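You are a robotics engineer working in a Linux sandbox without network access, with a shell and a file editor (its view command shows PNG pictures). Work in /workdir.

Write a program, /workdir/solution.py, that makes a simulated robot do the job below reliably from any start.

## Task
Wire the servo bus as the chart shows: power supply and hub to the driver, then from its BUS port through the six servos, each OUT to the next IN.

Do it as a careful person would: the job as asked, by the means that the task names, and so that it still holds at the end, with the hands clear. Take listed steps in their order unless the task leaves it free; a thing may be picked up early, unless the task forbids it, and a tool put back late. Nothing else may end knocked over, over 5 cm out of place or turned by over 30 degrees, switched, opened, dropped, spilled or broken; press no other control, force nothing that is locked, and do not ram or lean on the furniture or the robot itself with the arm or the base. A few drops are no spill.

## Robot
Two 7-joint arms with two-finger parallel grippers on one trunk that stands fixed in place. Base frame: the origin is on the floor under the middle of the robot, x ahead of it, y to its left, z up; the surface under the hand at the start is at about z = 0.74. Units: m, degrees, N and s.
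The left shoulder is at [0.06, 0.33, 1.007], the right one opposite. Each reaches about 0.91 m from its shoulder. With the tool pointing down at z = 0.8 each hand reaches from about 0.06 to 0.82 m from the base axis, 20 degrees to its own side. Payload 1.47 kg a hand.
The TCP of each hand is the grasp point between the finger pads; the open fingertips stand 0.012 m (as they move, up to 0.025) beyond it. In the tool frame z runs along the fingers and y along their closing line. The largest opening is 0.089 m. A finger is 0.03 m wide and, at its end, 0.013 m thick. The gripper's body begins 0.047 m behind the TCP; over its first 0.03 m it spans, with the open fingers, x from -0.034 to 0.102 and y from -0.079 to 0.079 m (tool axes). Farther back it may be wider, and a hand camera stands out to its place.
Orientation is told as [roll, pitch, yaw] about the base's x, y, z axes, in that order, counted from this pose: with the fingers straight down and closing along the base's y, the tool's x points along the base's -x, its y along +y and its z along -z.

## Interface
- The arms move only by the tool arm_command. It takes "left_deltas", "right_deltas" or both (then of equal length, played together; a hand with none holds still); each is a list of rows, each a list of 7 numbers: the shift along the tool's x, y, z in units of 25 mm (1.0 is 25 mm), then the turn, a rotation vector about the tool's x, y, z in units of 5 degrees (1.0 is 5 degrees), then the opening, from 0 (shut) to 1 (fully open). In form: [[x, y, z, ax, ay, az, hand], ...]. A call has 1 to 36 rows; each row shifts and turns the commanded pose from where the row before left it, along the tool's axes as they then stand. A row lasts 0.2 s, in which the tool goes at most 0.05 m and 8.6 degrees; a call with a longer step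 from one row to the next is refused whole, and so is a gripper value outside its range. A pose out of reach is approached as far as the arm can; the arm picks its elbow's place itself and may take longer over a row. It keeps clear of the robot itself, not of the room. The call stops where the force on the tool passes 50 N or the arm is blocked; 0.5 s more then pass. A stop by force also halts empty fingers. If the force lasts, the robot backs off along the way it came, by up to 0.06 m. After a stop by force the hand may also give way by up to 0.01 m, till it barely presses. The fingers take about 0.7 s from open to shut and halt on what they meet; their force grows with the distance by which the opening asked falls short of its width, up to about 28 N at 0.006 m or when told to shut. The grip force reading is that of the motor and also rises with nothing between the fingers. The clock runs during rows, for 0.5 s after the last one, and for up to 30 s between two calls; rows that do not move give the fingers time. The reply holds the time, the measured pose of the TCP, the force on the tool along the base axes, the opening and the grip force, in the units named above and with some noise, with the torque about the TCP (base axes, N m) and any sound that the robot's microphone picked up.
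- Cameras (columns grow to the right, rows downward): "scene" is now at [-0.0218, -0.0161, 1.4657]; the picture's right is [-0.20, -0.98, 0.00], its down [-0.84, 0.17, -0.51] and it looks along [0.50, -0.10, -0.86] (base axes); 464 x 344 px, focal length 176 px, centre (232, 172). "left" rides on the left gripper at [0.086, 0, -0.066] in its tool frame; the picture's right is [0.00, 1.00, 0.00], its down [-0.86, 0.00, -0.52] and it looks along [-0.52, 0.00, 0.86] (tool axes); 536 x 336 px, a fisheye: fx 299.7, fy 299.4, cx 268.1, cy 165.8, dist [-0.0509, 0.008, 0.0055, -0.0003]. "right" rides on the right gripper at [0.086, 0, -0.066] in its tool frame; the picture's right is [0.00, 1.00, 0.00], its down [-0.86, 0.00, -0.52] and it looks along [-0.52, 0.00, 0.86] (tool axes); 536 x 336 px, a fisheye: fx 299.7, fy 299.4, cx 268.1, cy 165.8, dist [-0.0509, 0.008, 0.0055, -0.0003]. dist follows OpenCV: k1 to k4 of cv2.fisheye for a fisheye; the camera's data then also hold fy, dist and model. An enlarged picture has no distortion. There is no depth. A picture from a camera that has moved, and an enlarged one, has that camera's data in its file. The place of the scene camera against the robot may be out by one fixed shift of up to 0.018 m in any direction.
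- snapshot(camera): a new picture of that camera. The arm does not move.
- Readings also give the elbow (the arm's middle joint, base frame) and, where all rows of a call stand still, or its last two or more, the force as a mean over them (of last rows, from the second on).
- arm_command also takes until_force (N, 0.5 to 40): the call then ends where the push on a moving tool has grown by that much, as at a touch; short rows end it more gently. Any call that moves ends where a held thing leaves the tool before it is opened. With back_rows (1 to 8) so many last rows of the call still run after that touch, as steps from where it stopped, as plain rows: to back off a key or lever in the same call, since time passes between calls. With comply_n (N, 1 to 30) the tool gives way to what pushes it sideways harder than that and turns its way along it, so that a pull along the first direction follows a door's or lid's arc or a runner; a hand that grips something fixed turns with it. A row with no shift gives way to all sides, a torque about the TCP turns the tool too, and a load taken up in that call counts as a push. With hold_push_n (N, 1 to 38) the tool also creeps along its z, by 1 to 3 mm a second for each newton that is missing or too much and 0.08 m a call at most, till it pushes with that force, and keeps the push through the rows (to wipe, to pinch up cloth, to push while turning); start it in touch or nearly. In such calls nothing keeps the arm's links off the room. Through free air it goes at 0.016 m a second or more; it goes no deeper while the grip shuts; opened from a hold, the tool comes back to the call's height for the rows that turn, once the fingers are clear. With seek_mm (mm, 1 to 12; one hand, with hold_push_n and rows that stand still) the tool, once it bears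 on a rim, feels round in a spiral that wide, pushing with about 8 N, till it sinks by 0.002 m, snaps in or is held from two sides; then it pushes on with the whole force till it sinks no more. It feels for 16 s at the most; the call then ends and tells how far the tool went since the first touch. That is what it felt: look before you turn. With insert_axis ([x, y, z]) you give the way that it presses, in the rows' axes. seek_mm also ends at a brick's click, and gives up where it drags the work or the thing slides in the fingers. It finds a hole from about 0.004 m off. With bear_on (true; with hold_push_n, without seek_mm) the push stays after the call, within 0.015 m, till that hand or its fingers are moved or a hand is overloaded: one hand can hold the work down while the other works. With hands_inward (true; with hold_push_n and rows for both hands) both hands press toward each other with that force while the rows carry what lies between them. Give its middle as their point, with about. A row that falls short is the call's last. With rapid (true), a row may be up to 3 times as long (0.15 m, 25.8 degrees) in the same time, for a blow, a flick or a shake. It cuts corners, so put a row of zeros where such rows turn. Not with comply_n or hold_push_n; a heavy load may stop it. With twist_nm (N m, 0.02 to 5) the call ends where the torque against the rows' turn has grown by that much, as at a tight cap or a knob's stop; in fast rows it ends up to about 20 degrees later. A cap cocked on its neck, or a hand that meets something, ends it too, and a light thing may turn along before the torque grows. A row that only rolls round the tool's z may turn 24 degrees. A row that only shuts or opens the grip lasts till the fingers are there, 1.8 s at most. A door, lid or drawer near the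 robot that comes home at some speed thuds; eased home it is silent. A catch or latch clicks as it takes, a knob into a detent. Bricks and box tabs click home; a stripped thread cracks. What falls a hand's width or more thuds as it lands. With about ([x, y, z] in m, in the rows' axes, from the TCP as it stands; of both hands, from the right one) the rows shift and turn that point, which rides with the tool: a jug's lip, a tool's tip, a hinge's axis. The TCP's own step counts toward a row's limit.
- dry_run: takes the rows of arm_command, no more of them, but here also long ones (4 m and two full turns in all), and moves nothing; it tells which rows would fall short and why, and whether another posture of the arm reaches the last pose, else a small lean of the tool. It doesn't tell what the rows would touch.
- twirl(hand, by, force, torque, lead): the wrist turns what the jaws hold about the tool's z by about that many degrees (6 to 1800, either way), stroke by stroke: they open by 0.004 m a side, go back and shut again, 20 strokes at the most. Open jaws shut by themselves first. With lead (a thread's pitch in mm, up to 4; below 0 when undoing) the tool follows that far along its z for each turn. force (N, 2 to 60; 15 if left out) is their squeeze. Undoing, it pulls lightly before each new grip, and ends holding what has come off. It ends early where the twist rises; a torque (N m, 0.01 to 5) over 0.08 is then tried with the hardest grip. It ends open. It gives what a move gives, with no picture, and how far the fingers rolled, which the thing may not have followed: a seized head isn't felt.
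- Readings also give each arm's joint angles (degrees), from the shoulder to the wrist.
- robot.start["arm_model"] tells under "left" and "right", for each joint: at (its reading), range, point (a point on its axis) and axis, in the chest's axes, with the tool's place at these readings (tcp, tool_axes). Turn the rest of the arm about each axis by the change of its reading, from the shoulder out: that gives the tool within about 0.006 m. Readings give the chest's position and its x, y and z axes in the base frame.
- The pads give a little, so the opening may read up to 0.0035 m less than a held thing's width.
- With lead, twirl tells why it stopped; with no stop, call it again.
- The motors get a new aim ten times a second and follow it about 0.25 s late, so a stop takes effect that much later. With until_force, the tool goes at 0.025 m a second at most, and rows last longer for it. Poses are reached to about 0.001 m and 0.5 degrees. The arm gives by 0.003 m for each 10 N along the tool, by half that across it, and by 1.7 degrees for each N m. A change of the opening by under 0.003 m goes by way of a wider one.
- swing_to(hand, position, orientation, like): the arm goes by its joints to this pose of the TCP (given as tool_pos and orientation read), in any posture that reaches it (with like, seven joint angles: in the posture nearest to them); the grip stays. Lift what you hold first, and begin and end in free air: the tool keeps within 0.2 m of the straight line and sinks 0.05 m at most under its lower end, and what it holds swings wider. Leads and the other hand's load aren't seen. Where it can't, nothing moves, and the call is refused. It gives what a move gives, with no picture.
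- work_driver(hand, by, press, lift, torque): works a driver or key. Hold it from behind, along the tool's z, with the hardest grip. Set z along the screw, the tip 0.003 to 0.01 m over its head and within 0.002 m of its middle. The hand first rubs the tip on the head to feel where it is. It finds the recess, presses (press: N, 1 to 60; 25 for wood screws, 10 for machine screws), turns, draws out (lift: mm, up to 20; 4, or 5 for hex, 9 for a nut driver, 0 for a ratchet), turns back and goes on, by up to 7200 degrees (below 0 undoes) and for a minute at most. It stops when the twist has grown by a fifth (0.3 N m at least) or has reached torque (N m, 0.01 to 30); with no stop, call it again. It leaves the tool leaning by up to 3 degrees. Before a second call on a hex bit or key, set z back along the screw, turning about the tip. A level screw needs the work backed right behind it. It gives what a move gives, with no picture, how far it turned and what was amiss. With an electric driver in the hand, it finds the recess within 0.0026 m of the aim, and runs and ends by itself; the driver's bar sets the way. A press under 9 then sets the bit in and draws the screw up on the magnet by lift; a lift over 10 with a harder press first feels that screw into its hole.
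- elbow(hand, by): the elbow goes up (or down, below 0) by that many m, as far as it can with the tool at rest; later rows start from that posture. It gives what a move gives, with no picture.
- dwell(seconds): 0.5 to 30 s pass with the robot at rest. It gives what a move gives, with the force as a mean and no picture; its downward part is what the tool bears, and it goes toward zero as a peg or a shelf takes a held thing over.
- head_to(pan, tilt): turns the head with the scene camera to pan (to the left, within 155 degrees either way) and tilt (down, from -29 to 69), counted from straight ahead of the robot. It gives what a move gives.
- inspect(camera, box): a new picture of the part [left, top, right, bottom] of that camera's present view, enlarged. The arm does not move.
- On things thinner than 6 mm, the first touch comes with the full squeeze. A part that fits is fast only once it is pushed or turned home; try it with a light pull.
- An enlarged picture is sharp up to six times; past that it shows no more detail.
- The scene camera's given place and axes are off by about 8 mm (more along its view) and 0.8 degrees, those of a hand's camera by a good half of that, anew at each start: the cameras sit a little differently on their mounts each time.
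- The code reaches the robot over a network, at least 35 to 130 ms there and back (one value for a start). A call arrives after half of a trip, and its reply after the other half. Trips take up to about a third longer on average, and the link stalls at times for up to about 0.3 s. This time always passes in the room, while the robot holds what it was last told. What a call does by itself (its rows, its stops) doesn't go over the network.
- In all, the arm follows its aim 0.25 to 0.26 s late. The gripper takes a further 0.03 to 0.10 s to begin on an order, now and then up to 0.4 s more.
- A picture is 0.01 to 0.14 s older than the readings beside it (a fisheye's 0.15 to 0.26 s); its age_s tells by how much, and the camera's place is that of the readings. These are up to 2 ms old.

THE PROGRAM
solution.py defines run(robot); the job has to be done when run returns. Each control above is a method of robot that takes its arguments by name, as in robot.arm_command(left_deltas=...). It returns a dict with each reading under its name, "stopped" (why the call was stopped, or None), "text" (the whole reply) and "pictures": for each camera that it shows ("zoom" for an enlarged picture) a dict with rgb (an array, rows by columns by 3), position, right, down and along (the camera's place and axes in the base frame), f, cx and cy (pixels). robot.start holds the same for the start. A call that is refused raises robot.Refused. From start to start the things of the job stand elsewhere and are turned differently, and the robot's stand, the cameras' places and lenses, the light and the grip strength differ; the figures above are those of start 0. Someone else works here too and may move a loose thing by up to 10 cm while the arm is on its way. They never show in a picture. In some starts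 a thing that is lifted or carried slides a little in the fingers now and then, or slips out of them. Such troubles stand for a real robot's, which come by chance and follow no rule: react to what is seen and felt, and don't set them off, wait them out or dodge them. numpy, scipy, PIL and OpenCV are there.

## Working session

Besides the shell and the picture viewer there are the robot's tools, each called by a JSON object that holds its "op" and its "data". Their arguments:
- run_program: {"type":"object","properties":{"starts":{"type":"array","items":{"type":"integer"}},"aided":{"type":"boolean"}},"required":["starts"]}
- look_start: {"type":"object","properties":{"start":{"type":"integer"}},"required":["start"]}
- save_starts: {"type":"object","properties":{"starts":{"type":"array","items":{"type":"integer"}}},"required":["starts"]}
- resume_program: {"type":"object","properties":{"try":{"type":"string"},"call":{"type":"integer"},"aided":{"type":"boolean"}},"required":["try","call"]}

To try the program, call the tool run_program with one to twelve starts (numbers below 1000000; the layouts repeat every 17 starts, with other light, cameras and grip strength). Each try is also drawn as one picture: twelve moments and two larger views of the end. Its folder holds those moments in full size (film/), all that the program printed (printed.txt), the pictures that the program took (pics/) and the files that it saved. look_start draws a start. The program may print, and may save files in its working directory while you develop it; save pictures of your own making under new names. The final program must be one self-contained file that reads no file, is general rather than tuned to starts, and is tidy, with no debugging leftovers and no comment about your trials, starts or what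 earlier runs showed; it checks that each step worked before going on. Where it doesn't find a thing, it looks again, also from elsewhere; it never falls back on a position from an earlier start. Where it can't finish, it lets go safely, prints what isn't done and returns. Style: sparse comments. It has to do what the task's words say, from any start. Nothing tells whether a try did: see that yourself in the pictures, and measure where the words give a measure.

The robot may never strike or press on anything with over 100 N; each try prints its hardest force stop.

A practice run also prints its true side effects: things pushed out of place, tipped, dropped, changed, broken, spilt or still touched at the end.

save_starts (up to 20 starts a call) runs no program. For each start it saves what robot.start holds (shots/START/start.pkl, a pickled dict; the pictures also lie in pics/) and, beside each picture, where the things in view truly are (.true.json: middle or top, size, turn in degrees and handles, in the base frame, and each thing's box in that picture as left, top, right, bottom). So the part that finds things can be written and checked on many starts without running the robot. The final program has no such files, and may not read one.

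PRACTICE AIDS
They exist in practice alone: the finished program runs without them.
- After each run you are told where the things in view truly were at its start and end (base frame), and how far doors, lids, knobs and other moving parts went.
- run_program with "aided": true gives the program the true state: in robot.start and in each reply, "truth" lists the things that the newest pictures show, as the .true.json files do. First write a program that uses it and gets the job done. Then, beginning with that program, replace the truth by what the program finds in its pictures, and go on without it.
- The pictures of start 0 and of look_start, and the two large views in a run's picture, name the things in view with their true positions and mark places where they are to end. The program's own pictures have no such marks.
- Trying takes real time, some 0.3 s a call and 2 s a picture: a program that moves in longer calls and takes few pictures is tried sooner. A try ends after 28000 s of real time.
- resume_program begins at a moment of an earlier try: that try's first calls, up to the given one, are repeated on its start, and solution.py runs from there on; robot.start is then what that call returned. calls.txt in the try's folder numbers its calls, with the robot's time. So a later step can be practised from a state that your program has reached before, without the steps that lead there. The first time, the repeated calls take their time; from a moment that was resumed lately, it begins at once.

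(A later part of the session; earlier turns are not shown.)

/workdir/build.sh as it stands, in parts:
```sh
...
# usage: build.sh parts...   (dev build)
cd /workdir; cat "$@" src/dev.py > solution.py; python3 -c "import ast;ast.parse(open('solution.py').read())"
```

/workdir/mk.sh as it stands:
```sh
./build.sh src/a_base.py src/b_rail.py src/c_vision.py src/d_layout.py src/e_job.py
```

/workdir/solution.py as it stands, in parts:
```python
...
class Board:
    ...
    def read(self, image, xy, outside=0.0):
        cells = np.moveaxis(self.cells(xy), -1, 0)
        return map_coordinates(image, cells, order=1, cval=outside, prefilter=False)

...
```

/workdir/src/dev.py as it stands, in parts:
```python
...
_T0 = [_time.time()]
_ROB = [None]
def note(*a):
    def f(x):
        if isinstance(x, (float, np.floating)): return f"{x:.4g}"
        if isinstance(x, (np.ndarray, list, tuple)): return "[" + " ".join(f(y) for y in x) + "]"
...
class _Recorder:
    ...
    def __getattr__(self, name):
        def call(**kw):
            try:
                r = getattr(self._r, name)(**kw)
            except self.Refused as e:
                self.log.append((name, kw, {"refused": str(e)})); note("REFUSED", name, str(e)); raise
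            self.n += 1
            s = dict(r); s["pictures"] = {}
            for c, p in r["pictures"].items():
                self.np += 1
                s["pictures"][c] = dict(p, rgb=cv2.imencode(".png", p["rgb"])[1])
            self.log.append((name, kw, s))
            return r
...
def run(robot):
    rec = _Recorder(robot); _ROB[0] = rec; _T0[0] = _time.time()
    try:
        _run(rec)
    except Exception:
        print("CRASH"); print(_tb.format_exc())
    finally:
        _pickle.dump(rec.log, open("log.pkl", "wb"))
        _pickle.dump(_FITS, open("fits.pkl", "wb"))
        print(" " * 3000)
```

View /workdir/runs/022_start135/film.png

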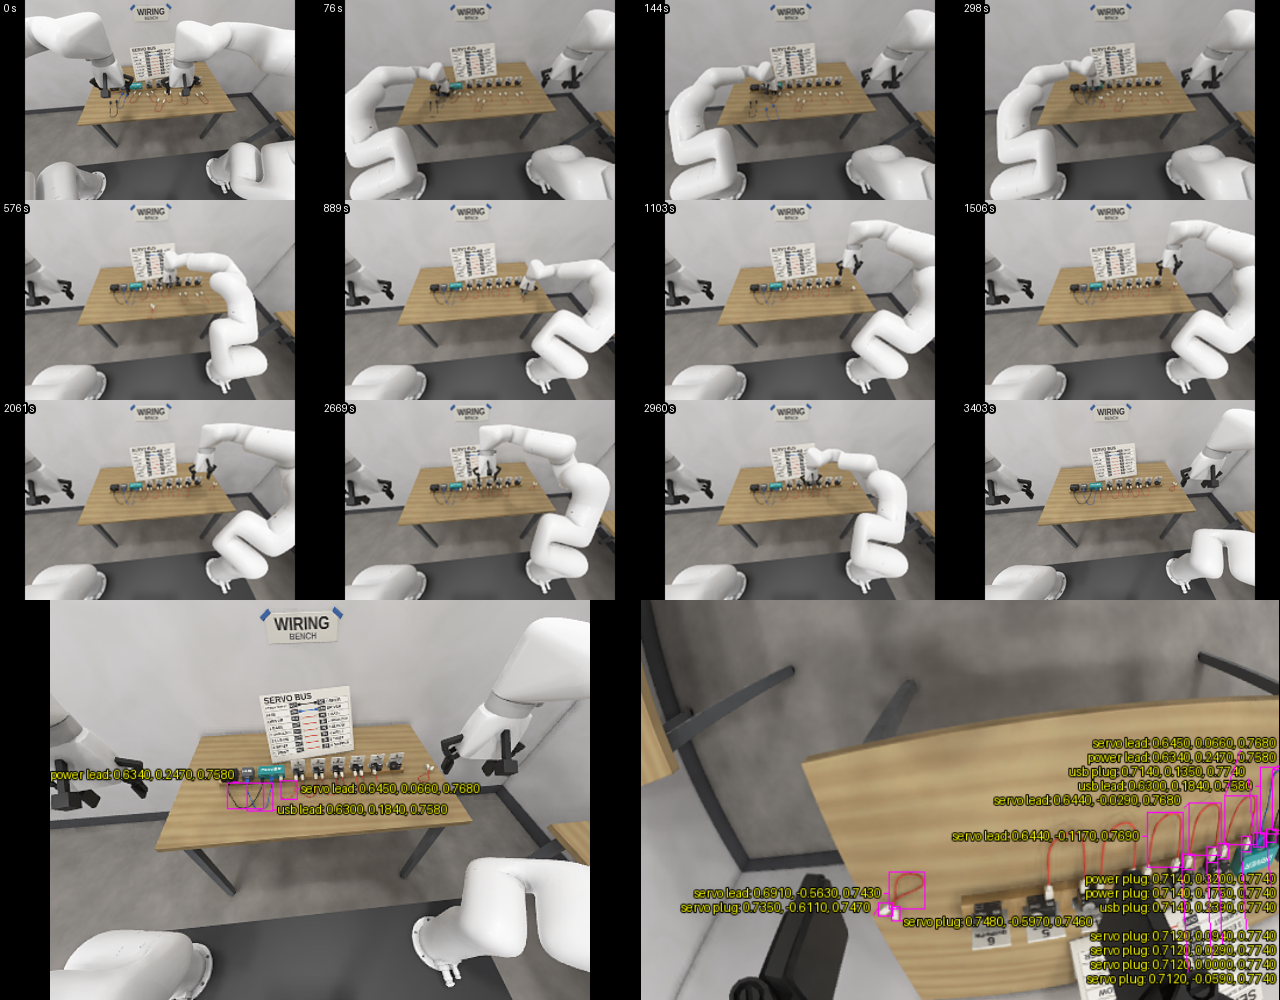

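```bash
cd /workdir && head -c 1200 runs/022_start135/calls.txt; echo; sed -n 380,520p runs/022_start135/calls.txt | cut -c1-170
```

```text
1 2.4 s arm_command
2 2.5 s snapshot
3 2.6 s dry_run
4 5.8 s arm_command
5 5.9 s snapshot
6 6.2 s dry_run
7 8.7 s arm_command
8 8.8 s inspect
9 9.4 s dry_run
10 11.8 s arm_command
11 11.8 s inspect
12 12.2 s dry_run
13 15.0 s arm_command
14 15.1 s inspect
15 15.5 s dry_run
16 17.9 s arm_command
17 17.9 s inspect
18 18.4 s dry_run
19 21.2 s arm_command
20 21.2 s inspect
21 21.6 s dry_run
22 24.2 s arm_command
23 24.3 s inspect
24 24.7 s dry_run
25 27.5 s arm_command
26 27.6 s snapshot
27 27.8 s dry_run
28 30.6 s arm_command
29 34.2 s arm_command
30 37.8 s arm_command
31 37.9 s dry_run
32 41.7 s arm_command
33 41.8 s inspect
34 42.4 s dry_run
35 44.8 s arm_command
36 44.9 s inspect
37 45.4 s dry_run
38 48.1 s arm_command
39 48.2 s inspect
40 48.6 s dry_run
41 51.0 s arm_command
42 51.0 s inspect
43 51.5 s dry_run
44 54.3 s arm_command
45 54.4 s inspect
46 54.7 s dry_run
47 57.3 s arm_command
48 57.4 s inspect
49 61.5 s arm_command
50 61.6 s dry_run
51 64.2 s arm_command
52 64.3 s snapshot
53 68.4 s dry_run
54 70.6 s arm_command
55 70.7 s inspect
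56 72.5 s arm_command
57 76.0 s arm_command
58 77.2 s arm_command
59 79.0 s arm_command
60 79.2 s inspect
61 86.0 s arm_command
62 87.8 s ar
380 736.0 s arm_command
381 736.1 s snapshot
382 737.6 s dry_run
383 739.8 s arm_command
384 739.9 s snapshot
385 740.7 s dry_run
386 744.1 s arm_command
387 744.2 s snapshot
388 747.8 s dry_run
389 750.0 s arm_command
390 750.1 s inspect
391 752.1 s arm_command
392 755.4 s arm_command
393 757.6 s arm_command
394 759.4 s arm_command
395 762.0 s arm_command
396 762.1 s inspect
397 766.5 s arm_command
398 766.6 s inspect
399 770.7 s arm_command
400 770.8 s inspect
401 774.7 s arm_command
402 776.5 s arm_command
403 776.6 s inspect
404 785.3 s arm_command
405 792.7 s arm_command
406 794.3 s arm_command
407 795.5 s arm_command
408 799.5 s arm_command
409 799.6 s dry_run
410 801.9 s arm_command
411 801.9 s snapshot
412 804.2 s dry_run
413 806.4 s arm_command
414 806.5 s inspect
415 808.4 s arm_command
416 811.7 s arm_command
417 813.9 s arm_command
418 815.8 s arm_command
419 818.4 s arm_command
420 818.5 s inspect
421 822.0 s arm_command
422 822.1 s inspect
423 825.6 s arm_command
424 825.7 s inspect
425 829.1 s arm_command
426 830.9 s arm_command
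427 831.0 s inspect
428 837.4 s arm_command
429 839.0 s arm_command
430 840.2 s arm_command
431 844.1 s arm_command
432 844.2 s dry_run
433 846.4 s arm_command
434 846.5 s snapshot
435 848.3 s dry_run
436 850.5 s arm_command
437 850.6 s inspect
438 852.3 s arm_command
439 855.6 s arm_command
440 858.0 s arm_command
441 859.8 s arm_command
442 862.8 s arm_command
443 862.9 s inspect
444 866.7 s arm_command
445 866.8 s inspect
446 870.6 s arm_command
447 870.8 s inspect
448 877.1 s arm_command
449 877.1 s dry_run
450 879.6 s arm_command
451 879.7 s snapshot
452 881.6 s dry_run
453 883.8 s arm_command
454 883.9 s inspect
455 885.7 s arm_command
456 889.0 s arm_command
457 891.0 s arm_command
458 892.8 s arm_command
459 895.2 s arm_command
460 895.3 s inspect
461 899.0 s arm_command
462 899.0 s inspect
463 902.0 s arm_command
464 903.2 s arm_command
465 907.6 s arm_command
466 907.7 s dry_run
467 909.9 s arm_command
468 910.0 s snapshot
469 912.1 s dry_run
470 914.3 s arm_command
471 914.5 s inspect
472 916.3 s arm_command
473 919.6 s arm_command
474 921.9 s arm_command
475 923.3 s arm_command
476 926.7 s arm_command
477 928.5 s arm_command
478 930.7 s arm_command
479 935.1 s arm_command
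480 935.2 s dry_run
481 937.4 s arm_command
482 937.5 s snapshot
483 940.1 s dry_run
484 942.5 s arm_command
485 942.6 s inspect
486 944.6 s arm_command
487 947.9 s arm_command
488 949.9 s arm_command
489 951.7 s arm_command
490 953.2 s arm_command
491 957.6 s arm_command
492 957.7 s dry_run
493 959.9 s arm_command
494 960.0 s snapshot
495 962.6 s dry_run
496 965.0 s arm_command
497 965.1 s inspect
498 967.0 s arm_command
499 970.3 s arm_command
500 972.5 s arm_command
501 974.3 s arm_command
502 976.9 s arm_command
503 977.0 s inspect
504 981.6 s arm_command
505 981.7 s inspect
506 986.2 s arm_command
507 986.3 s inspect
508 992.8 s arm_command
509 992.9 s dry_run
510 995.1 s arm_command
511 995.2 s snapshot
512 997.7 s dry_run
513 1000.3 s arm_command
514 1000.4 s inspect
515 1002.4 s arm_command
516 1005.7 s arm_command
517 1007.7 s arm_command
518 1009.5 s arm_command
519 1011.9 s arm_command
520 1012.0 s inspect
```

```bash
cd /workdir && cat src/c_vision.py | sed -n 30,330p
```

```text
    def __init__(self, kind, p, R, score=0.0, port=None):
        self.kind, self.p, self.R, self.score, self.port = kind, np.array(p, float), R, score, port
        self.mate, self.path, self.reverse, self.doubt, self.side = None, None, None, 0.0, 1

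    @property
    def yaw(self):
        return float(np.degrees(np.arctan2(self.R[1, 0], self.R[0, 0])))

    @property
    def tilt(self):
        return float(-np.degrees(np.arcsin(self.R[2, 0])))

    @property
    def tip(self):
        return self.point(BODY_LENGTH / 2 + NOSES[self.kind][0])

    def point(self, ahead):
        return self.p + ahead * self.R[:, 0]

    def lies_as(self, other, within=0.005):
        return np.linalg.norm(self.p - other.p) < within and abs(wrap(self.yaw - other.yaw)) < 12

    def outline(self, picture, spacing=0.0007):
        """Visible edge points in the plug's frame, their outward normals in the picture, and which lie on the silhouette."""
        parts, hulls, found = PARTS[self.kind], [], []
        for k, part in enumerate(parts):
            uv = picture.project(self.p + part @ self.R.T).astype(np.float32)
            order = cv2.convexHull(uv, returnPoints=False)[:, 0]
            hulls.append(uv[order])
            loop = np.r_[order, order[0]]
            edges = np.diff(uv[loop], axis=0)
            along = np.r_[0, np.cumsum(np.linalg.norm(edges, axis=1))]
            at = np.arange(0, along[-1], spacing * picture.f / np.linalg.norm(self.p - picture.position))
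            points = np.stack([np.interp(at, along, c) for c in part[loop].T], -1)
            normals = unit(edges[np.searchsorted(along, at, side="right") - 1, ::-1] * [1, -1])
            found += [(k, point, normal) for point, normal in zip(points, normals) if point[0] > -TAIL - 0.004 and (k or not self.port)]
        eye, keep = (picture.position - self.p) @ self.R[:, 0], []
        for (k, point, normal), (u, v) in zip(found, picture.project(self.p + np.array([f[1] for f in found]) @ self.R.T)):
            within = [j for j, hull in enumerate(hulls) if j != k and cv2.pointPolygonTest(hull, (float(u), float(v)), False) >= 0]
            if not any((eye < parts[min(j, k)][:, 0].min()) == (j > k) for j in within):
                keep.append((point, normal, not within and k < 3))
        return tuple(map(np.array, zip(*keep)))


def refine(picture, plug, spread, flanks=1.0):
    """Fits the plug's outline to the picture's edges.
    `spread`: likely errors along the line of sight, sideways and across both (m); of roll, tilt and yaw (deg)."""
    sight = unit(plug.p - picture.position)
    side = unit(plug.R[:, 1] - sight * (sight @ plug.R[:, 1]))
    frame = np.c_[sight, side, np.cross(sight, side)]
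    prior = np.r_[spread[:3], np.radians(spread[3:])]
    scale = picture.f / np.linalg.norm(plug.p - picture.position)
    colours = log_colours(picture.rgb)
    top = plug.p + np.array([[[x, y, 0.006] for x in np.linspace(-0.008, 0.008, 9)] for y in (-0.003, 0, 0.003)]) @ plug.R.T
    off = colours - np.median(picture.sample(top, colours)[0], axis=(0, 1))
    light = off.mean(2, keepdims=True)
    alike = np.exp(-(light[..., 0] / 0.7) ** 2 - ((off - light) ** 2).sum(2) / (0.45 if plug.kind == "usb" else 0.2) ** 2)
    layers = np.dstack([colours, alike]).astype(np.float32)
    reach = np.r_[prior[:3], prior[3:] * [0.007, 0.012, 0.015]]
    random = np.random.default_rng(0)
    tries = np.vstack([np.zeros(6), 1.2 * random.standard_normal((5000, 6))])

    def posed(v):
        return plug.p + (v[..., :3] * prior[:3]) @ frame.T, plug.R @ turn(v[..., 3:] * prior[3:])

    for blur, survivors in ((6e-4, 200), (5e-4, 150), (4e-4, 100), (3e-4, 60), (2.5e-4, 30), (2e-4, 15), (2e-4, 8), (2e-4, 8)):
        image = cv2.GaussianBlur(layers, (0, 0), max(0.7, 0.7 * blur * scale))
        points, normals, outer = Plug(plug.kind, *posed(tries[0]), port=plug.port).outline(picture)
        weights = np.where(abs(points[:, 1]) > BODIES[plug.kind][0] / 2 - 0.0004, flanks, 1.0)
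        p, R = posed(tries)
        pixels = picture.project(p[:, None] + points @ R.transpose(0, 2, 1)).astype(np.float32)
        step = (max(1.0, blur * scale) * normals).astype(np.float32)
        jump = np.subtract(*(cv2.remap(image, pixels + s, None, cv2.INTER_LINEAR, borderMode=cv2.BORDER_REPLICATE) for s in (-step, step)))
        edge = np.linalg.norm(jump[..., :3], axis=-1)
        fits = (edge / (edge + 0.12) + 0.3 * outer * jump[..., 3]) @ weights / weights.sum()
        order = np.argsort(0.006 * (tries ** 2).sum(1) - fits)[:survivors]
        best = tries[order]
        noise = np.minimum(0.7 * blur / reach, 0.5) * random.standard_normal((1500, 6)) * random.uniform(0.2, 1.5, (1500, 1))
        tries = np.vstack([best, best[random.integers(0, survivors, 1500)] + noise])
    return Plug(plug.kind, *posed(best[0]), float(fits[order[0]]), plug.port)


def covered(picture, plug):
    """The share of the plug's top that something else hides."""
    width, height, _ = BODIES[plug.kind]
    x, y = np.mgrid[-0.017:0.0091:0.0005, -1:1.01:0.1]
    body = x > -0.0095
    top = np.stack([x, y * np.where(body, width / 2 - 0.0018, 0.0012), np.where(x > -0.011, height / 2, 0.003)], -1)
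    colours = picture.sample(plug.p + top @ plug.R.T, log_colours(cv2.GaussianBlur(picture.rgb, (0, 0), 1.0)))[0]
    r, g, b = np.moveaxis(colours - np.median(colours[body], axis=0), -1, 0)
    other = {"power": abs(r - b) > 0.7, "usb": (r - b > 0.9) | (r - b > 0.2) & (b < -0.6), "servo": (abs(r - b) > 0.6) | (g < -1.2)}
    return float(other[plug.kind].mean())


def plug_in_port(picture, seat):
    """The plug that sits in a port, even askew or partly out; None if there is none."""
    best = None
    for yaw, out in ((0, 0), (0, 0.004), (14, 0.002), (-14, 0.002), (28, 0.004), (-28, 0.004)):
        R = euler(0, 0, yaw)
        guess = Plug(seat.kind, seat.point(0.014) - (0.014 + out) * R[:, 0], R, port=seat.port)
        plug = refine(picture, guess, [0.001, 0.0008 + 0.3 * out, 0.002, 3, 5, 6])
        best = plug if best is None or plug.score > best.score else best
        if best.score > 0.7:
            break
    return best if best.score > 0.52 else None


def colour_maps(colours):
    """How much each pixel looks like each kind's plug and cable, from its log colour against the table's."""
    r, g, b = np.moveaxis(colours, -1, 0)
    blue, red = ramp(b - r, 0.6, 1.1), ramp(r - g, 0.12, 0.38)
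    white = ramp(b - r, 0.06, 0.24) * ramp(g, -0.4, -0.15) * (1 - blue)
    black = ramp(1.5 * (b - r) - g, 0.45, 0.85) * ramp(-g, 0.15, 0.4) * (1 - blue) * (1 - red)
    dark = ramp(-g, 0.35, 0.7) * ramp(b - r, -0.15, 0.1) * (1 - blue) * (1 - red)
    return {"servo": (white, red), "usb": (blue, ramp(b - r, 0.45, 0.85)), "power": (black, np.minimum(1.4 * dark, 1))}


class Board:
    """A picture laid flat on the table in front of the rail."""

    def __init__(self, picture, rail, low, high, res, hidden=()):
        self.picture, self.table, self.z, self.res = picture, rail.table, rail.table + 0.006, res
        self.low = np.array(low[:2], float)
        x, y = np.mgrid[low[0]:high[0]:res, low[1]:high[1]:res]
        self.grid = np.stack([x, y, np.full_like(x, self.z)], -1)
        cover = np.zeros(picture.rgb.shape[:2], np.uint8)
        for points in hidden:
            cv2.fillConvexPoly(cover, cv2.convexHull(picture.project(points).astype(np.int32)), 255)
        self.rgb, seen = picture.sample(self.grid)
        self.seen = seen & (picture.sample(self.grid, cover)[0] == 0)
        colours = log_colours(self.rgb)
        table = self.seen & (x < rail.origin[0] - 0.005)
        warm = table & (colours[..., 0] - colours[..., 2] > 0.15)
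        colours -= np.median(colours[warm if warm.sum() > 50 else table | ~table.any()], axis=0)
        wood = (table & (np.ptp(colours, axis=2) < 0.12) & (colours[..., 1] > -0.7)).astype(np.float32)
        shade, share = (cv2.blur(m, (int(0.03 / res),) * 2) for m in (colours[..., 1] * wood, wood))
        self.maps = colour_maps(colours - (shade / (share + 0.02))[..., None])
        rows, cols = (wood.sum(k) > 0.3 * table.sum(k) for k in (1, 0))
        self.floor = np.outer(rows.cumsum(), cols.cumsum() * cols[::-1].cumsum()[::-1]) == 0
        self.on_table = self.seen & ~self.floor & (x < rail.origin[0] + 0.003)
        self.clutter = np.max([self.floor] + [m for pair in self.maps.values() for m in pair], axis=0) * self.seen
        self.maps["power"] = [m * ~self.floor for m in self.maps["power"]]

    def cells(self, xy):
        return (np.asarray(xy)[..., :2] - self.low) / self.res

    def read(self, image, xy, outside=0.0):
        cells = np.moveaxis(self.cells(xy), -1, 0)
        return map_coordinates(image, cells, order=1, cval=outside, prefilter=False)

    def area(self, image, plug, along, across):
        """The marked area (mm^2) in two strips, one to each side of the plug's axis."""
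        x, y = np.mgrid[along[0]:along[1]:0.001, across[0] + 0.00025:across[1]:0.0005]
        spots = np.stack([np.r_[x, x], np.r_[y, -y], 0 * np.r_[x, x]], -1) @ euler(0, 0, plug.yaw).T + plug.p
        return float(self.read(image, spots).sum() * 0.5)

    def beside(self, plug, gap=0.005):
        """How much lies where the fingers would come down."""
        half = BODIES[plug.kind][0] / 2
        return self.area(self.clutter, plug, (-0.023, 0.009), (half + 0.002, half + gap + 0.009))

    def outside(self, outlines):
        """Each cell's distance from these outlines, negative within them."""
        mask = np.ones(self.seen.shape, np.uint8)
        for outline in outlines:
            cv2.fillConvexPoly(mask, cv2.convexHull(self.cells(outline)[:, ::-1].astype(np.int32)), 0)
        return np.subtract(*(cv2.distanceTransform(m, cv2.DIST_L2, 5).clip(0, 999) for m in (mask, 1 - mask))) * self.res

    def flatten(self, points):
        rays = points - self.picture.position
        return points + rays * (self.z - points[..., 2:]) / rays[..., 2:]

    def stencils(self, plug, size):
        """Weights for the plug's shape and for the stub of cable behind it."""
        def draw(points):
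            cells = (self.flatten(plug.p + points @ plug.R.T) - plug.p)[:, 1::-1] / self.res + size
            image = np.zeros((2 * size + 1,) * 2, np.uint8)
            return cv2.fillConvexPoly(image, cv2.convexHull((cells * 16).astype(np.int32)), 1, shift=4)

        def grown(image, by):
            return cv2.dilate(image, cv2.getStructuringElement(cv2.MORPH_ELLIPSE, (2 * round(by / self.res) + 1,) * 2))

        nose, body, cone = map(draw, PARTS[plug.kind][:3])
        stub = draw(np.array(disc(-TAIL - 0.001, 0.001) + disc(-TAIL - 0.011, 0.001)))
        inside = (body | cone | nose if plug.kind == "servo" else body | cone).astype(np.float32)
        border = (grown(body | cone | nose, 0.003) > (body | cone | nose | grown(stub, 0.002))).astype(np.float32)
        return inside / inside.sum() - border / border.sum(), stub.astype(np.float32) / int(stub.sum())

    def maps_without(self, kind, plugs=()):
        shapes, cables = (m * self.seen for m in self.maps[kind])
        outlines = [self.flatten(p.p + part @ p.R.T) for p in plugs for part in PARTS[kind][:3]]
        return shapes * (self.outside(outlines) > 0), cables

    def match(self, kind, maps, near, span, yaws):
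        """The best flat-lying plug within `span` of a place."""
        size, span = int(0.036 / self.res), int(span / self.res)
        middle = np.round(self.cells(near))
        patches = [cv2.getRectSubPix(m, (2 * (size + span) + 1,) * 2, (float(middle[1]), float(middle[0]))) for m in maps]
        centre, best = np.r_[self.low + middle * self.res, self.table + BODIES[kind][1] / 2], None
        for yaw in yaws:
            plug = Plug(kind, centre, euler(0, 0, yaw))
            shape, stub = (cv2.matchTemplate(p, s, cv2.TM_CCORR) for p, s in zip(patches, self.stencils(plug, size)))
            scores = 0.8 * shape + 0.2 * stub
            cell = np.unravel_index(scores.argmax(), scores.shape)
            if best is None or scores[cell] > best.score:
                best = Plug(kind, centre + np.r_[np.array(cell) - span, 0] * self.res, plug.R, float(scores[cell]))
        return best

    def plugs(self, kind, seated=()):
        """The loose plugs of a kind. A second pass, with the first finds blanked out, gets those that touch them."""
        def fitted(rough, others, back=0):
            return self.match(kind, self.maps_without(kind, others), rough.p, 0.004, rough.yaw + back + np.arange(-8, 9, 2))

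        found, plugs, taken = [], [], [self.flatten(s.point(-0.004)) for s in seated]
        for _ in range(2):
            maps = self.maps_without(kind, found)
            blobs = np.subtract(*(cv2.GaussianBlur(maps[0] * self.on_table, (0, 0), size / self.res) for size in (0.004, 0.02)))
            tops = (blobs > 0.3) & (blobs >= cv2.dilate(blobs, np.ones((int(0.012 / self.res),) * 2))) & self.on_table
            cells = sorted(map(tuple, np.argwhere(tops)), key=lambda c: -blobs[c])[:30]
            for rough in sorted((self.match(kind, maps, self.grid[c], 0.009, range(0, 360, 12)) for c in cells), key=lambda p: -p.score):
                if rough.score > 0.4 and all(np.linalg.norm((rough.p - t)[:2]) > 0.0125 for t in taken):
                    found += [plug for plug in [fitted(rough, found)] if plug.score > 0.48]
        for rough in found:
            plug, reverse = sorted((fitted(rough, [p for p in found if p is not rough], back) for back in (0, 180)), key=lambda p: -p.score)
            plug.reverse = reverse if reverse.score > plug.score - 0.09 else None
            plugs.append(plug)
        return [plug for plug in plugs if plug.score > 0.5]

    def trace(self, plugs, start):
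        """Follows the cable from one plug; gives cost and path for each plug that it can end in."""
        ds, bends = 0.004, np.radians([-36, -25, -16, -9, -4, 0, 4, 9, 16, 25, 36])
        cable = cv2.GaussianBlur(self.maps[start.kind][1], (0, 0), 0.0007 / self.res)
        miss = np.where(self.seen, np.minimum(1 - 1.2 * cable, 1 - 0.6 * self.clutter).clip(0), 0.4)
        tails = np.array([self.flatten(p.point(-TAIL))[:2] for p in plugs])
        heads = unit(np.array([self.flatten(p.point(0))[:2] for p in plugs]) - tails)
        me = plugs.index(start)
        paths, cost, bend = tails[me][None, None], np.zeros(1), np.zeros(1)
        angle, ends = np.array([np.arctan2(-heads[me, 1], -heads[me, 0])]), {}
        for step in range(int((CABLES[start.kind] + 0.06) / ds)):
            angles = angle[:, None] + bends
            strides = ds * np.stack([np.cos(angles), np.sin(angles)], -1)
            places = paths[:, None, -1] + strides
            costs = (cost[:, None] + self.read(miss, places, 0.4) + 0.5 * self.read(miss, places - strides / 2, 0.4)
                     + (bends / 0.7) ** 2 + ((bends - bend[:, None]) / 0.5) ** 2).ravel()
            order = np.argsort(costs)
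            keys = np.c_[places.reshape(-1, 2) / 0.0012, angles.ravel() / 0.12].round().astype(np.int64) @ [1 << 40, 1 << 20, 1]
            order = order[np.sort(np.unique(keys[order], return_index=True)[1])][:500]
            parent = order // len(bends)
            paths = np.concatenate([paths[parent], places.reshape(-1, 1, 2)[order]], 1)
            cost, angle, bend = costs[order], angles.ravel()[order], bends[order % len(bends)]
            gaps = np.linalg.norm(paths[:, None, -1] - tails, axis=-1)
            askew = 1 - np.stack([np.cos(angle), np.sin(angle)], -1) @ heads.T
            length = (step + 1) * ds
            if step == 25:
                start.path = paths[0]
            totals = cost[:, None] + (gaps / 0.003) ** 2 + 8 * askew + ((length - CABLES[start.kind]) / 0.014) ** 2
            for k in np.flatnonzero(gaps.min(0) < 0.007):
                i = totals[:, k].argmin()
                if k != me and totals[i, k] < ends.get(plugs[k], (np.inf,))[0]:
                    ends[plugs[k]] = (float(totals[i, k]), paths[i])
        return ends

    def pair(self, plugs, earlier=()):
        """Sets each plug's mate, path and side, and as doubt how nearly another pairing fits as well.
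        Pairs that lie as they did among the `earlier` plugs are favoured."""
        readings = {p: [p] + [p.reverse] * bool(p.reverse) for p in plugs}
        every = [r for p in plugs for r in readings[p]]
        ends, alone = {r: self.trace(every, r) for r in every}, 15.0

        @functools.lru_cache(None)
        def link(first, second):
            options = [(np.inf,)]
            for a, b in itertools.product(readings[first], readings[second]):
                known = max([1 - e.doubt for e in earlier if e.mate and e.lies_as(a) and e.mate.lies_as(b)], default=0)
                extra = 30 * (first.score - a.score + second.score - b.score) - 8 * known
                options += [(ends[x][y][0] + extra, a, b, ends[x][y][1][::way]) for x, y, way in ((a, b, 1), (b, a, -1)) if y in ends[x]]
            return min(options, key=lambda o: o[0])

        @functools.lru_cache(None)
        def pairings(rest):
            if not rest:
                return [(0.0, ())]
            a, options = rest[0], [(alone + c, pairs) for c, pairs in pairings(rest[1:])]
            for b in rest[1:]:
                if link(a, b)[0] < 2 * alone:
                    options += [(link(a, b)[0] + c, pairs + ((a, b),)) for c, pairs in pairings(tuple(p for p in rest[1:] if p is not b))]
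            return sorted(options, key=lambda o: o[0])[:30]

        options = pairings(tuple(plugs))
        for a, b in options[0][1]:
            margin = min([c for c, pairs in options if (a, b) not in pairs], default=np.inf) - options[0][0]
            _, read_a, read_b, path = link(a, b)
            a.p, a.R, b.p, b.R = read_a.p, read_a.R, read_b.p, read_b.R
            steps = np.diff(path, axis=0)
            headings = np.degrees(np.unwrap(np.arctan2(steps[:, 1], steps[:, 0])))
            a.side = 1 if headings[-1] - headings[0] + a.yaw - b.yaw > 0 else -1
            a.mate, a.path, b.mate, b.path, b.side = b, path, a, path[::-1], -a.side
            a.doubt = b.doubt = float(np.exp(-margin / 2))
            note("pair", a.port or a.p[:2] * 1000, a.yaw, b.port or b.p[:2] * 1000, b.yaw, "cost", link(a, b)[0], "len", len(path) * 4 - 4, "margin", margin)  #dbg
```

```bash
cd /workdir && awk 'NR>=286 && NR<=700 {printf "%s:%s ", $1, substr($4,1,3); if ($4=="snapshot") printf " @%s\n", $2}' runs/022_start135/calls.txt; cat rp.py | head -40; cat lg.sh ev.sh ev2.sh
```

```text
286:arm 287:arm 288:arm 289:arm 290:dry 291:arm 292:sna  @557.3
293:dry 294:arm 295:ins 296:arm 297:arm 298:arm 299:arm 300:arm 301:ins 302:arm 303:arm 304:arm 305:arm 306:arm 307:dry 308:arm 309:sna  @590.7
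310:dry 311:arm 312:ins 313:arm 314:arm 315:arm 316:arm 317:arm 318:ins 319:arm 320:arm 321:arm 322:arm 323:arm 324:dry 325:arm 326:sna  @626.3
327:dry 328:arm 329:ins 330:arm 331:arm 332:arm 333:arm 334:arm 335:ins 336:arm 337:arm 338:arm 339:arm 340:arm 341:dry 342:arm 343:sna  @660.9
344:dry 345:arm 346:ins 347:arm 348:arm 349:arm 350:arm 351:arm 352:arm 353:ins 354:arm 355:arm 356:arm 357:arm 358:arm 359:dry 360:arm 361:sna  @698.7
362:dry 363:arm 364:ins 365:arm 366:arm 367:arm 368:arm 369:arm 370:ins 371:arm 372:arm 373:arm 374:arm 375:arm 376:dry 377:arm 378:sna  @732.4
379:dry 380:arm 381:sna  @736.1
382:dry 383:arm 384:sna  @739.9
385:dry 386:arm 387:sna  @744.2
388:dry 389:arm 390:ins 391:arm 392:arm 393:arm 394:arm 395:arm 396:ins 397:arm 398:ins 399:arm 400:ins 401:arm 402:arm 403:ins 404:arm 405:arm 406:arm 407:arm 408:arm 409:dry 410:arm 411:sna  @801.9
412:dry 413:arm 414:ins 415:arm 416:arm 417:arm 418:arm 419:arm 420:ins 421:arm 422:ins 423:arm 424:ins 425:arm 426:arm 427:ins 428:arm 429:arm 430:arm 431:arm 432:dry 433:arm 434:sna  @846.5
435:dry 436:arm 437:ins 438:arm 439:arm 440:arm 441:arm 442:arm 443:ins 444:arm 445:ins 446:arm 447:ins 448:arm 449:dry 450:arm 451:sna  @879.7
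452:dry 453:arm 454:ins 455:arm 456:arm 457:arm 458:arm 459:arm 460:ins 461:arm 462:ins 463:arm 464:arm 465:arm 466:dry 467:arm 468:sna  @910.0
469:dry 470:arm 471:ins 472:arm 473:arm 474:arm 475:arm 476:arm 477:arm 478:arm 479:arm 480:dry 481:arm 482:sna  @937.5
483:dry 484:arm 485:ins 486:arm 487:arm 488:arm 489:arm 490:arm 491:arm 492:dry 493:arm 494:sna  @960.0
495:dry 496:arm 497:ins 498:arm 499:arm 500:arm 501:arm 502:arm 503:ins 504:arm 505:ins 506:arm 507:ins 508:arm 509:dry 510:arm 511:sna  @995.2
512:dry 513:arm 514:ins 515:arm 516:arm 517:arm 518:arm 519:arm 520:ins 521:arm 522:ins 523:arm 524:ins 525:arm 526:dry 527:arm 528:sna  @1030.9
529:dry 530:arm 531:ins 532:arm 533:arm 534:arm 535:arm 536:arm 537:ins 538:arm 539:ins 540:arm 541:ins 542:arm 543:arm 544:dry 545:arm 546:sna  @1068.1
547:dry 548:arm 549:sna  @1071.8
550:dry 551:arm 552:sna  @1076.4
553:dry 554:arm 555:ins 556:arm 557:arm 558:arm 559:arm 560:arm 561:arm 562:arm 563:dry 564:arm 565:sna  @1100.5
566:dry 567:arm 568:sna  @1104.3
569:dry 570:arm 571:sna  @1108.7
572:dry 573:arm 574:ins 575:arm 576:arm 577:arm 578:arm 579:arm 580:ins 581:arm 582:ins 583:arm 584:ins 585:arm 586:arm 587:dry 588:arm 589:sna  @1144.2
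590:dry 591:arm 592:sna  @1147.4
593:dry 594:arm 595:sna  @1151.3
596:dry 597:arm 598:sna  @1155.7
599:arm 600:dry 601:arm 602:sna  @1163.9
603:dry 604:arm 605:sna  @1168.0
606:dry 607:arm 608:ins 609:dry 610:arm 611:ins 612:dry 613:arm 614:ins 615:dry 616:arm 617:ins 618:arm 619:dry 620:arm 621:ins 622:dry 623:arm 624:ins 625:dry 626:arm 627:ins 628:dry 629:arm 630:ins 631:dry 632:arm 633:sna  @1205.7
634:dry 635:arm 636:sna  @1208.8
637:dry 638:arm 639:sna  @1212.5
640:dry 641:arm 642:sna  @1217.2
643:arm 644:dry 645:arm 646:sna  @1225.0
647:dry 648:arm 649:sna  @1229.5
650:dry 651:arm 652:ins 653:dry 654:arm 655:ins 656:dry 657:arm 658:ins 659:dry 660:arm 661:ins 662:arm 663:dry 664:arm 665:ins 666:dry 667:arm 668:ins 669:dry 670:arm 671:ins 672:dry 673:arm 674:ins 675:dry 676:arm 677:sna  @1267.1
678:dry 679:arm 680:sna  @1270.3
681:dry 682:arm 683:sna  @1274.0
684:dry 685:arm 686:sna  @1278.5
687:arm 688:dry 689:arm 690:sna  @1286.7
691:dry 692:arm 693:sna  @1290.8
694:dry 695:arm 696:ins 697:dry 698:arm 699:ins 700:dry """offline helpers: load logs, source"""
import pickle, cv2, numpy as np, sys
def load(run):
    log = pickle.load(open(f"/workdir/runs/{run}/log.pkl","rb"))
    for n,kw,r in log[1:]:
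        for c,p in r.get("pictures",{}).items():
            p["rgb"]=cv2.imdecode(p["rgb"],cv2.IMREAD_COLOR)
    return log
def source(*parts, quiet=False):
    g={"__name__":"sol"}
    src="".join(open(f"/workdir/src/{p}.py").read() for p in parts)
    open("/workdir/tmp/_sol.py","w").write(src)
    exec(compile(src,"/workdir/tmp/_sol.py","exec"),g)
    def f(x):
        if isinstance(x,(float,np.floating)): return f"{x:.4g}"
        if isinstance(x,(np.ndarray,list,tuple)): return "["+" ".join(f(y) for y in x)+"]"
        return str(x)
    g["note"]=(lambda *a:None) if quiet else (lambda *a:print(*[f(x) for x in a]))
    class NS:
        def __getattr__(s,k): return g[k]
        def __setattr__(s,k,v): g[k]=v
    return NS()
class Replay:
    class Refused(Exception): pass
    def __init__(s,log): s.log=log; s.start=log[0][2]; s.i=0
    def __getattr__(s,name):
        def call(**kw):
            s.i+=1; n,k,r=s.log[s.i]
            assert n==name,(s.i,n,name)
            if "refused" in r: raise s.Refused(r["refused"])
            return r
        return call
#!/bin/bash
# lg.sh run from to : compact log
sed -E 's/\/p[0-9]+ [0-9]+s//; s/ open 0\.0*/ o/; s/ +$//' runs/$1/printed.txt | awk -v a=${2:-0} -v b=${3:-99999} '{n=substr($1,2)+0; if ($1 !~ /^#/ || (n>=a && n<=b)) print}' | cut -c1-${4:-170}
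#!/bin/bash
# ev.sh run : event summary
grep -E "===|FAIL|heard|Stopped|Not wired|CRASH|Error|REFUSED|rewound|sought|Trace|File|EASE|HOOKED|pulled|LAND" runs/$1/printed.txt | sed -E 's/\/p[0-9]+ [0-9]+s//; s/([0-9]{2,})\.[0-9]+/\1/g; s/ 74[0-9]\]/]/g; s/([0-9]\.[0-9])[0-9]+/\1/g; s/ trapped False//; s/ tries 0//; s/=== //; s/rewound ([a-z]+ -?1).*/rewound \1/' | cut -c1-${2:-130} | awk '/heard: snap/{printf " SNAP"; next} /rewound/{printf " RW"; next} {printf "\n%s",$0}'; echo
#!/bin/bash
# ev2.sh run : only the unusual events
./ev.sh $1 ${2:-110} | sed 's/ RW//g' | awk '/SNAP$/ && /plug/ && !/tries|trapped/ {n++; next} /plug .*-> \[/ && !/tries|trapped/ {m++; last=$0; next} {if(last!="" && /FAIL|LAND/) print last; last=""; if($0!="") print} END{print "plain snaps", n, "plain moves", m}'
```

```bash
cd /workdir && python3 - <<'E'
s=open('src/dev.py').read()
if 'BaseException' not in s:
    s=s.replace("            self.n += 1\n","            self.n += 1\n            if self.n > _CAP: raise _Cap()\n")
    s=s.replace("_ROB = [None]\n","_ROB = [None]\n_CAP = 900\nclass _Cap(BaseException): pass\n")
    s=s.replace("    except Exception:\n        print(\"CRASH\")","    except BaseException:\n        print(\"CRASH\")")
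    open('src/dev.py','w').write(s)
E
sed -i 's/^_CAP = .*/_CAP = 700/' src/dev.py; ./mk.sh; tail -14 solution.py; grep -n "def call" -A12 src/a_base.py
```

```text
            self.log.append((name, kw, s))
            return r
        return call
_run = run
def run(robot):
    rec = _Recorder(robot); _ROB[0] = rec; _T0[0] = _time.time()
    try:
        _run(rec)
    except BaseException:
        print("CRASH"); print(_tb.format_exc())
    finally:
        _pickle.dump(rec.log, open("log.pkl", "wb"))
        _pickle.dump(_FITS, open("fits.pkl", "wb"))
        print(" " * 3000)
151:    def call(self, name, **arguments):
152-        reply = getattr(self.robot, name)(**arguments)
153-        self.sounds += [line for line in reply["text"].split("\n") if line.startswith("heard")]
154-        for line in reply["text"].split("\n"):  #dbg
155-            if line.startswith("heard"): note(line)  #dbg
156-        if "left_tool_pos" in reply:
157-            self.state = reply
158-        return reply
159-
160-    def heard(self, sound, since=0):
161-        return any(sound in line for line in self.sounds[since:])
162-
163-    def stretch(self, hand, p, R):
```

{"op": "run_program", "data": {"starts": [135]}}

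```text
start 135: the program ran to its end; ended at 1488 s after 619 calls; force stops 0; side effects: none; picture: runs/023_start135/film.png
truly, at the start (base frame, m): power lead middle [0.529, 0.306, 0.743]; power plug middle [0.612, 0.343, 0.746], turned -81.0 degrees; power plug middle [0.619, 0.295, 0.746], turned -81.0 degrees; usb lead middle [0.609, 0.257, 0.742]; usb plug middle [0.703, 0.256, 0.746], turned -114.0 degrees; usb plug middle [0.684, 0.213, 0.746], turned -114.0 degrees; servo lead middle [0.633, 0.154, 0.743]; servo plug middle [0.706, 0.147, 0.746], turned -114.0 degrees; servo plug middle [0.686, 0.103, 0.746], turned -114.0 degrees; servo lead middle [0.622, -0.017, 0.743]; servo plug middle [0.67, 0.035, 0.746], turned -59.0 degrees; servo plug middle [0.695, -0.006, 0.746], turned -59.0 degrees; servo lead middle [0.525, -0.048, 0.743]; servo plug middle [0.598, -0.053, 0.746], turned -113.0 degrees; servo plug middle [0.579, -0.097, 0.746], turned -113.0 degrees; servo lead middle [0.608, -0.143, 0.743]
truly, at the end (base frame, m): power lead middle [0.634, 0.247, 0.758]; power plug middle [0.714, 0.32, 0.774], turned -90.0 degrees; power plug middle [0.714, 0.175, 0.774], turned -90.0 degrees; usb lead middle [0.63, 0.185, 0.759]; usb plug middle [0.714, 0.24, 0.774], turned -90.0 degrees; usb plug middle [0.713, 0.135, 0.774], turned -90.0 degrees; servo lead middle [0.658, -0.366, 0.764]; servo plug middle [0.712, -0.351, 0.774], turned -90.0 degrees; servo plug middle [0.71, -0.411, 0.774], turned -90.0 degrees; servo lead middle [0.645, 0.066, 0.768]; servo plug middle [0.712, 0.094, 0.774], turned -90.0 degrees; servo plug middle [0.712, 0.029, 0.774], turned -91.0 degrees; servo lead middle [0.644, -0.029, 0.768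]; servo plug middle [0.712, 0.0, 0.774], turned -90.0 degrees; servo plug middle [0.712, -0.059, 0.774], turned -91.0 degrees; servo lead middle [0.644, -0.117, 0.769]
```

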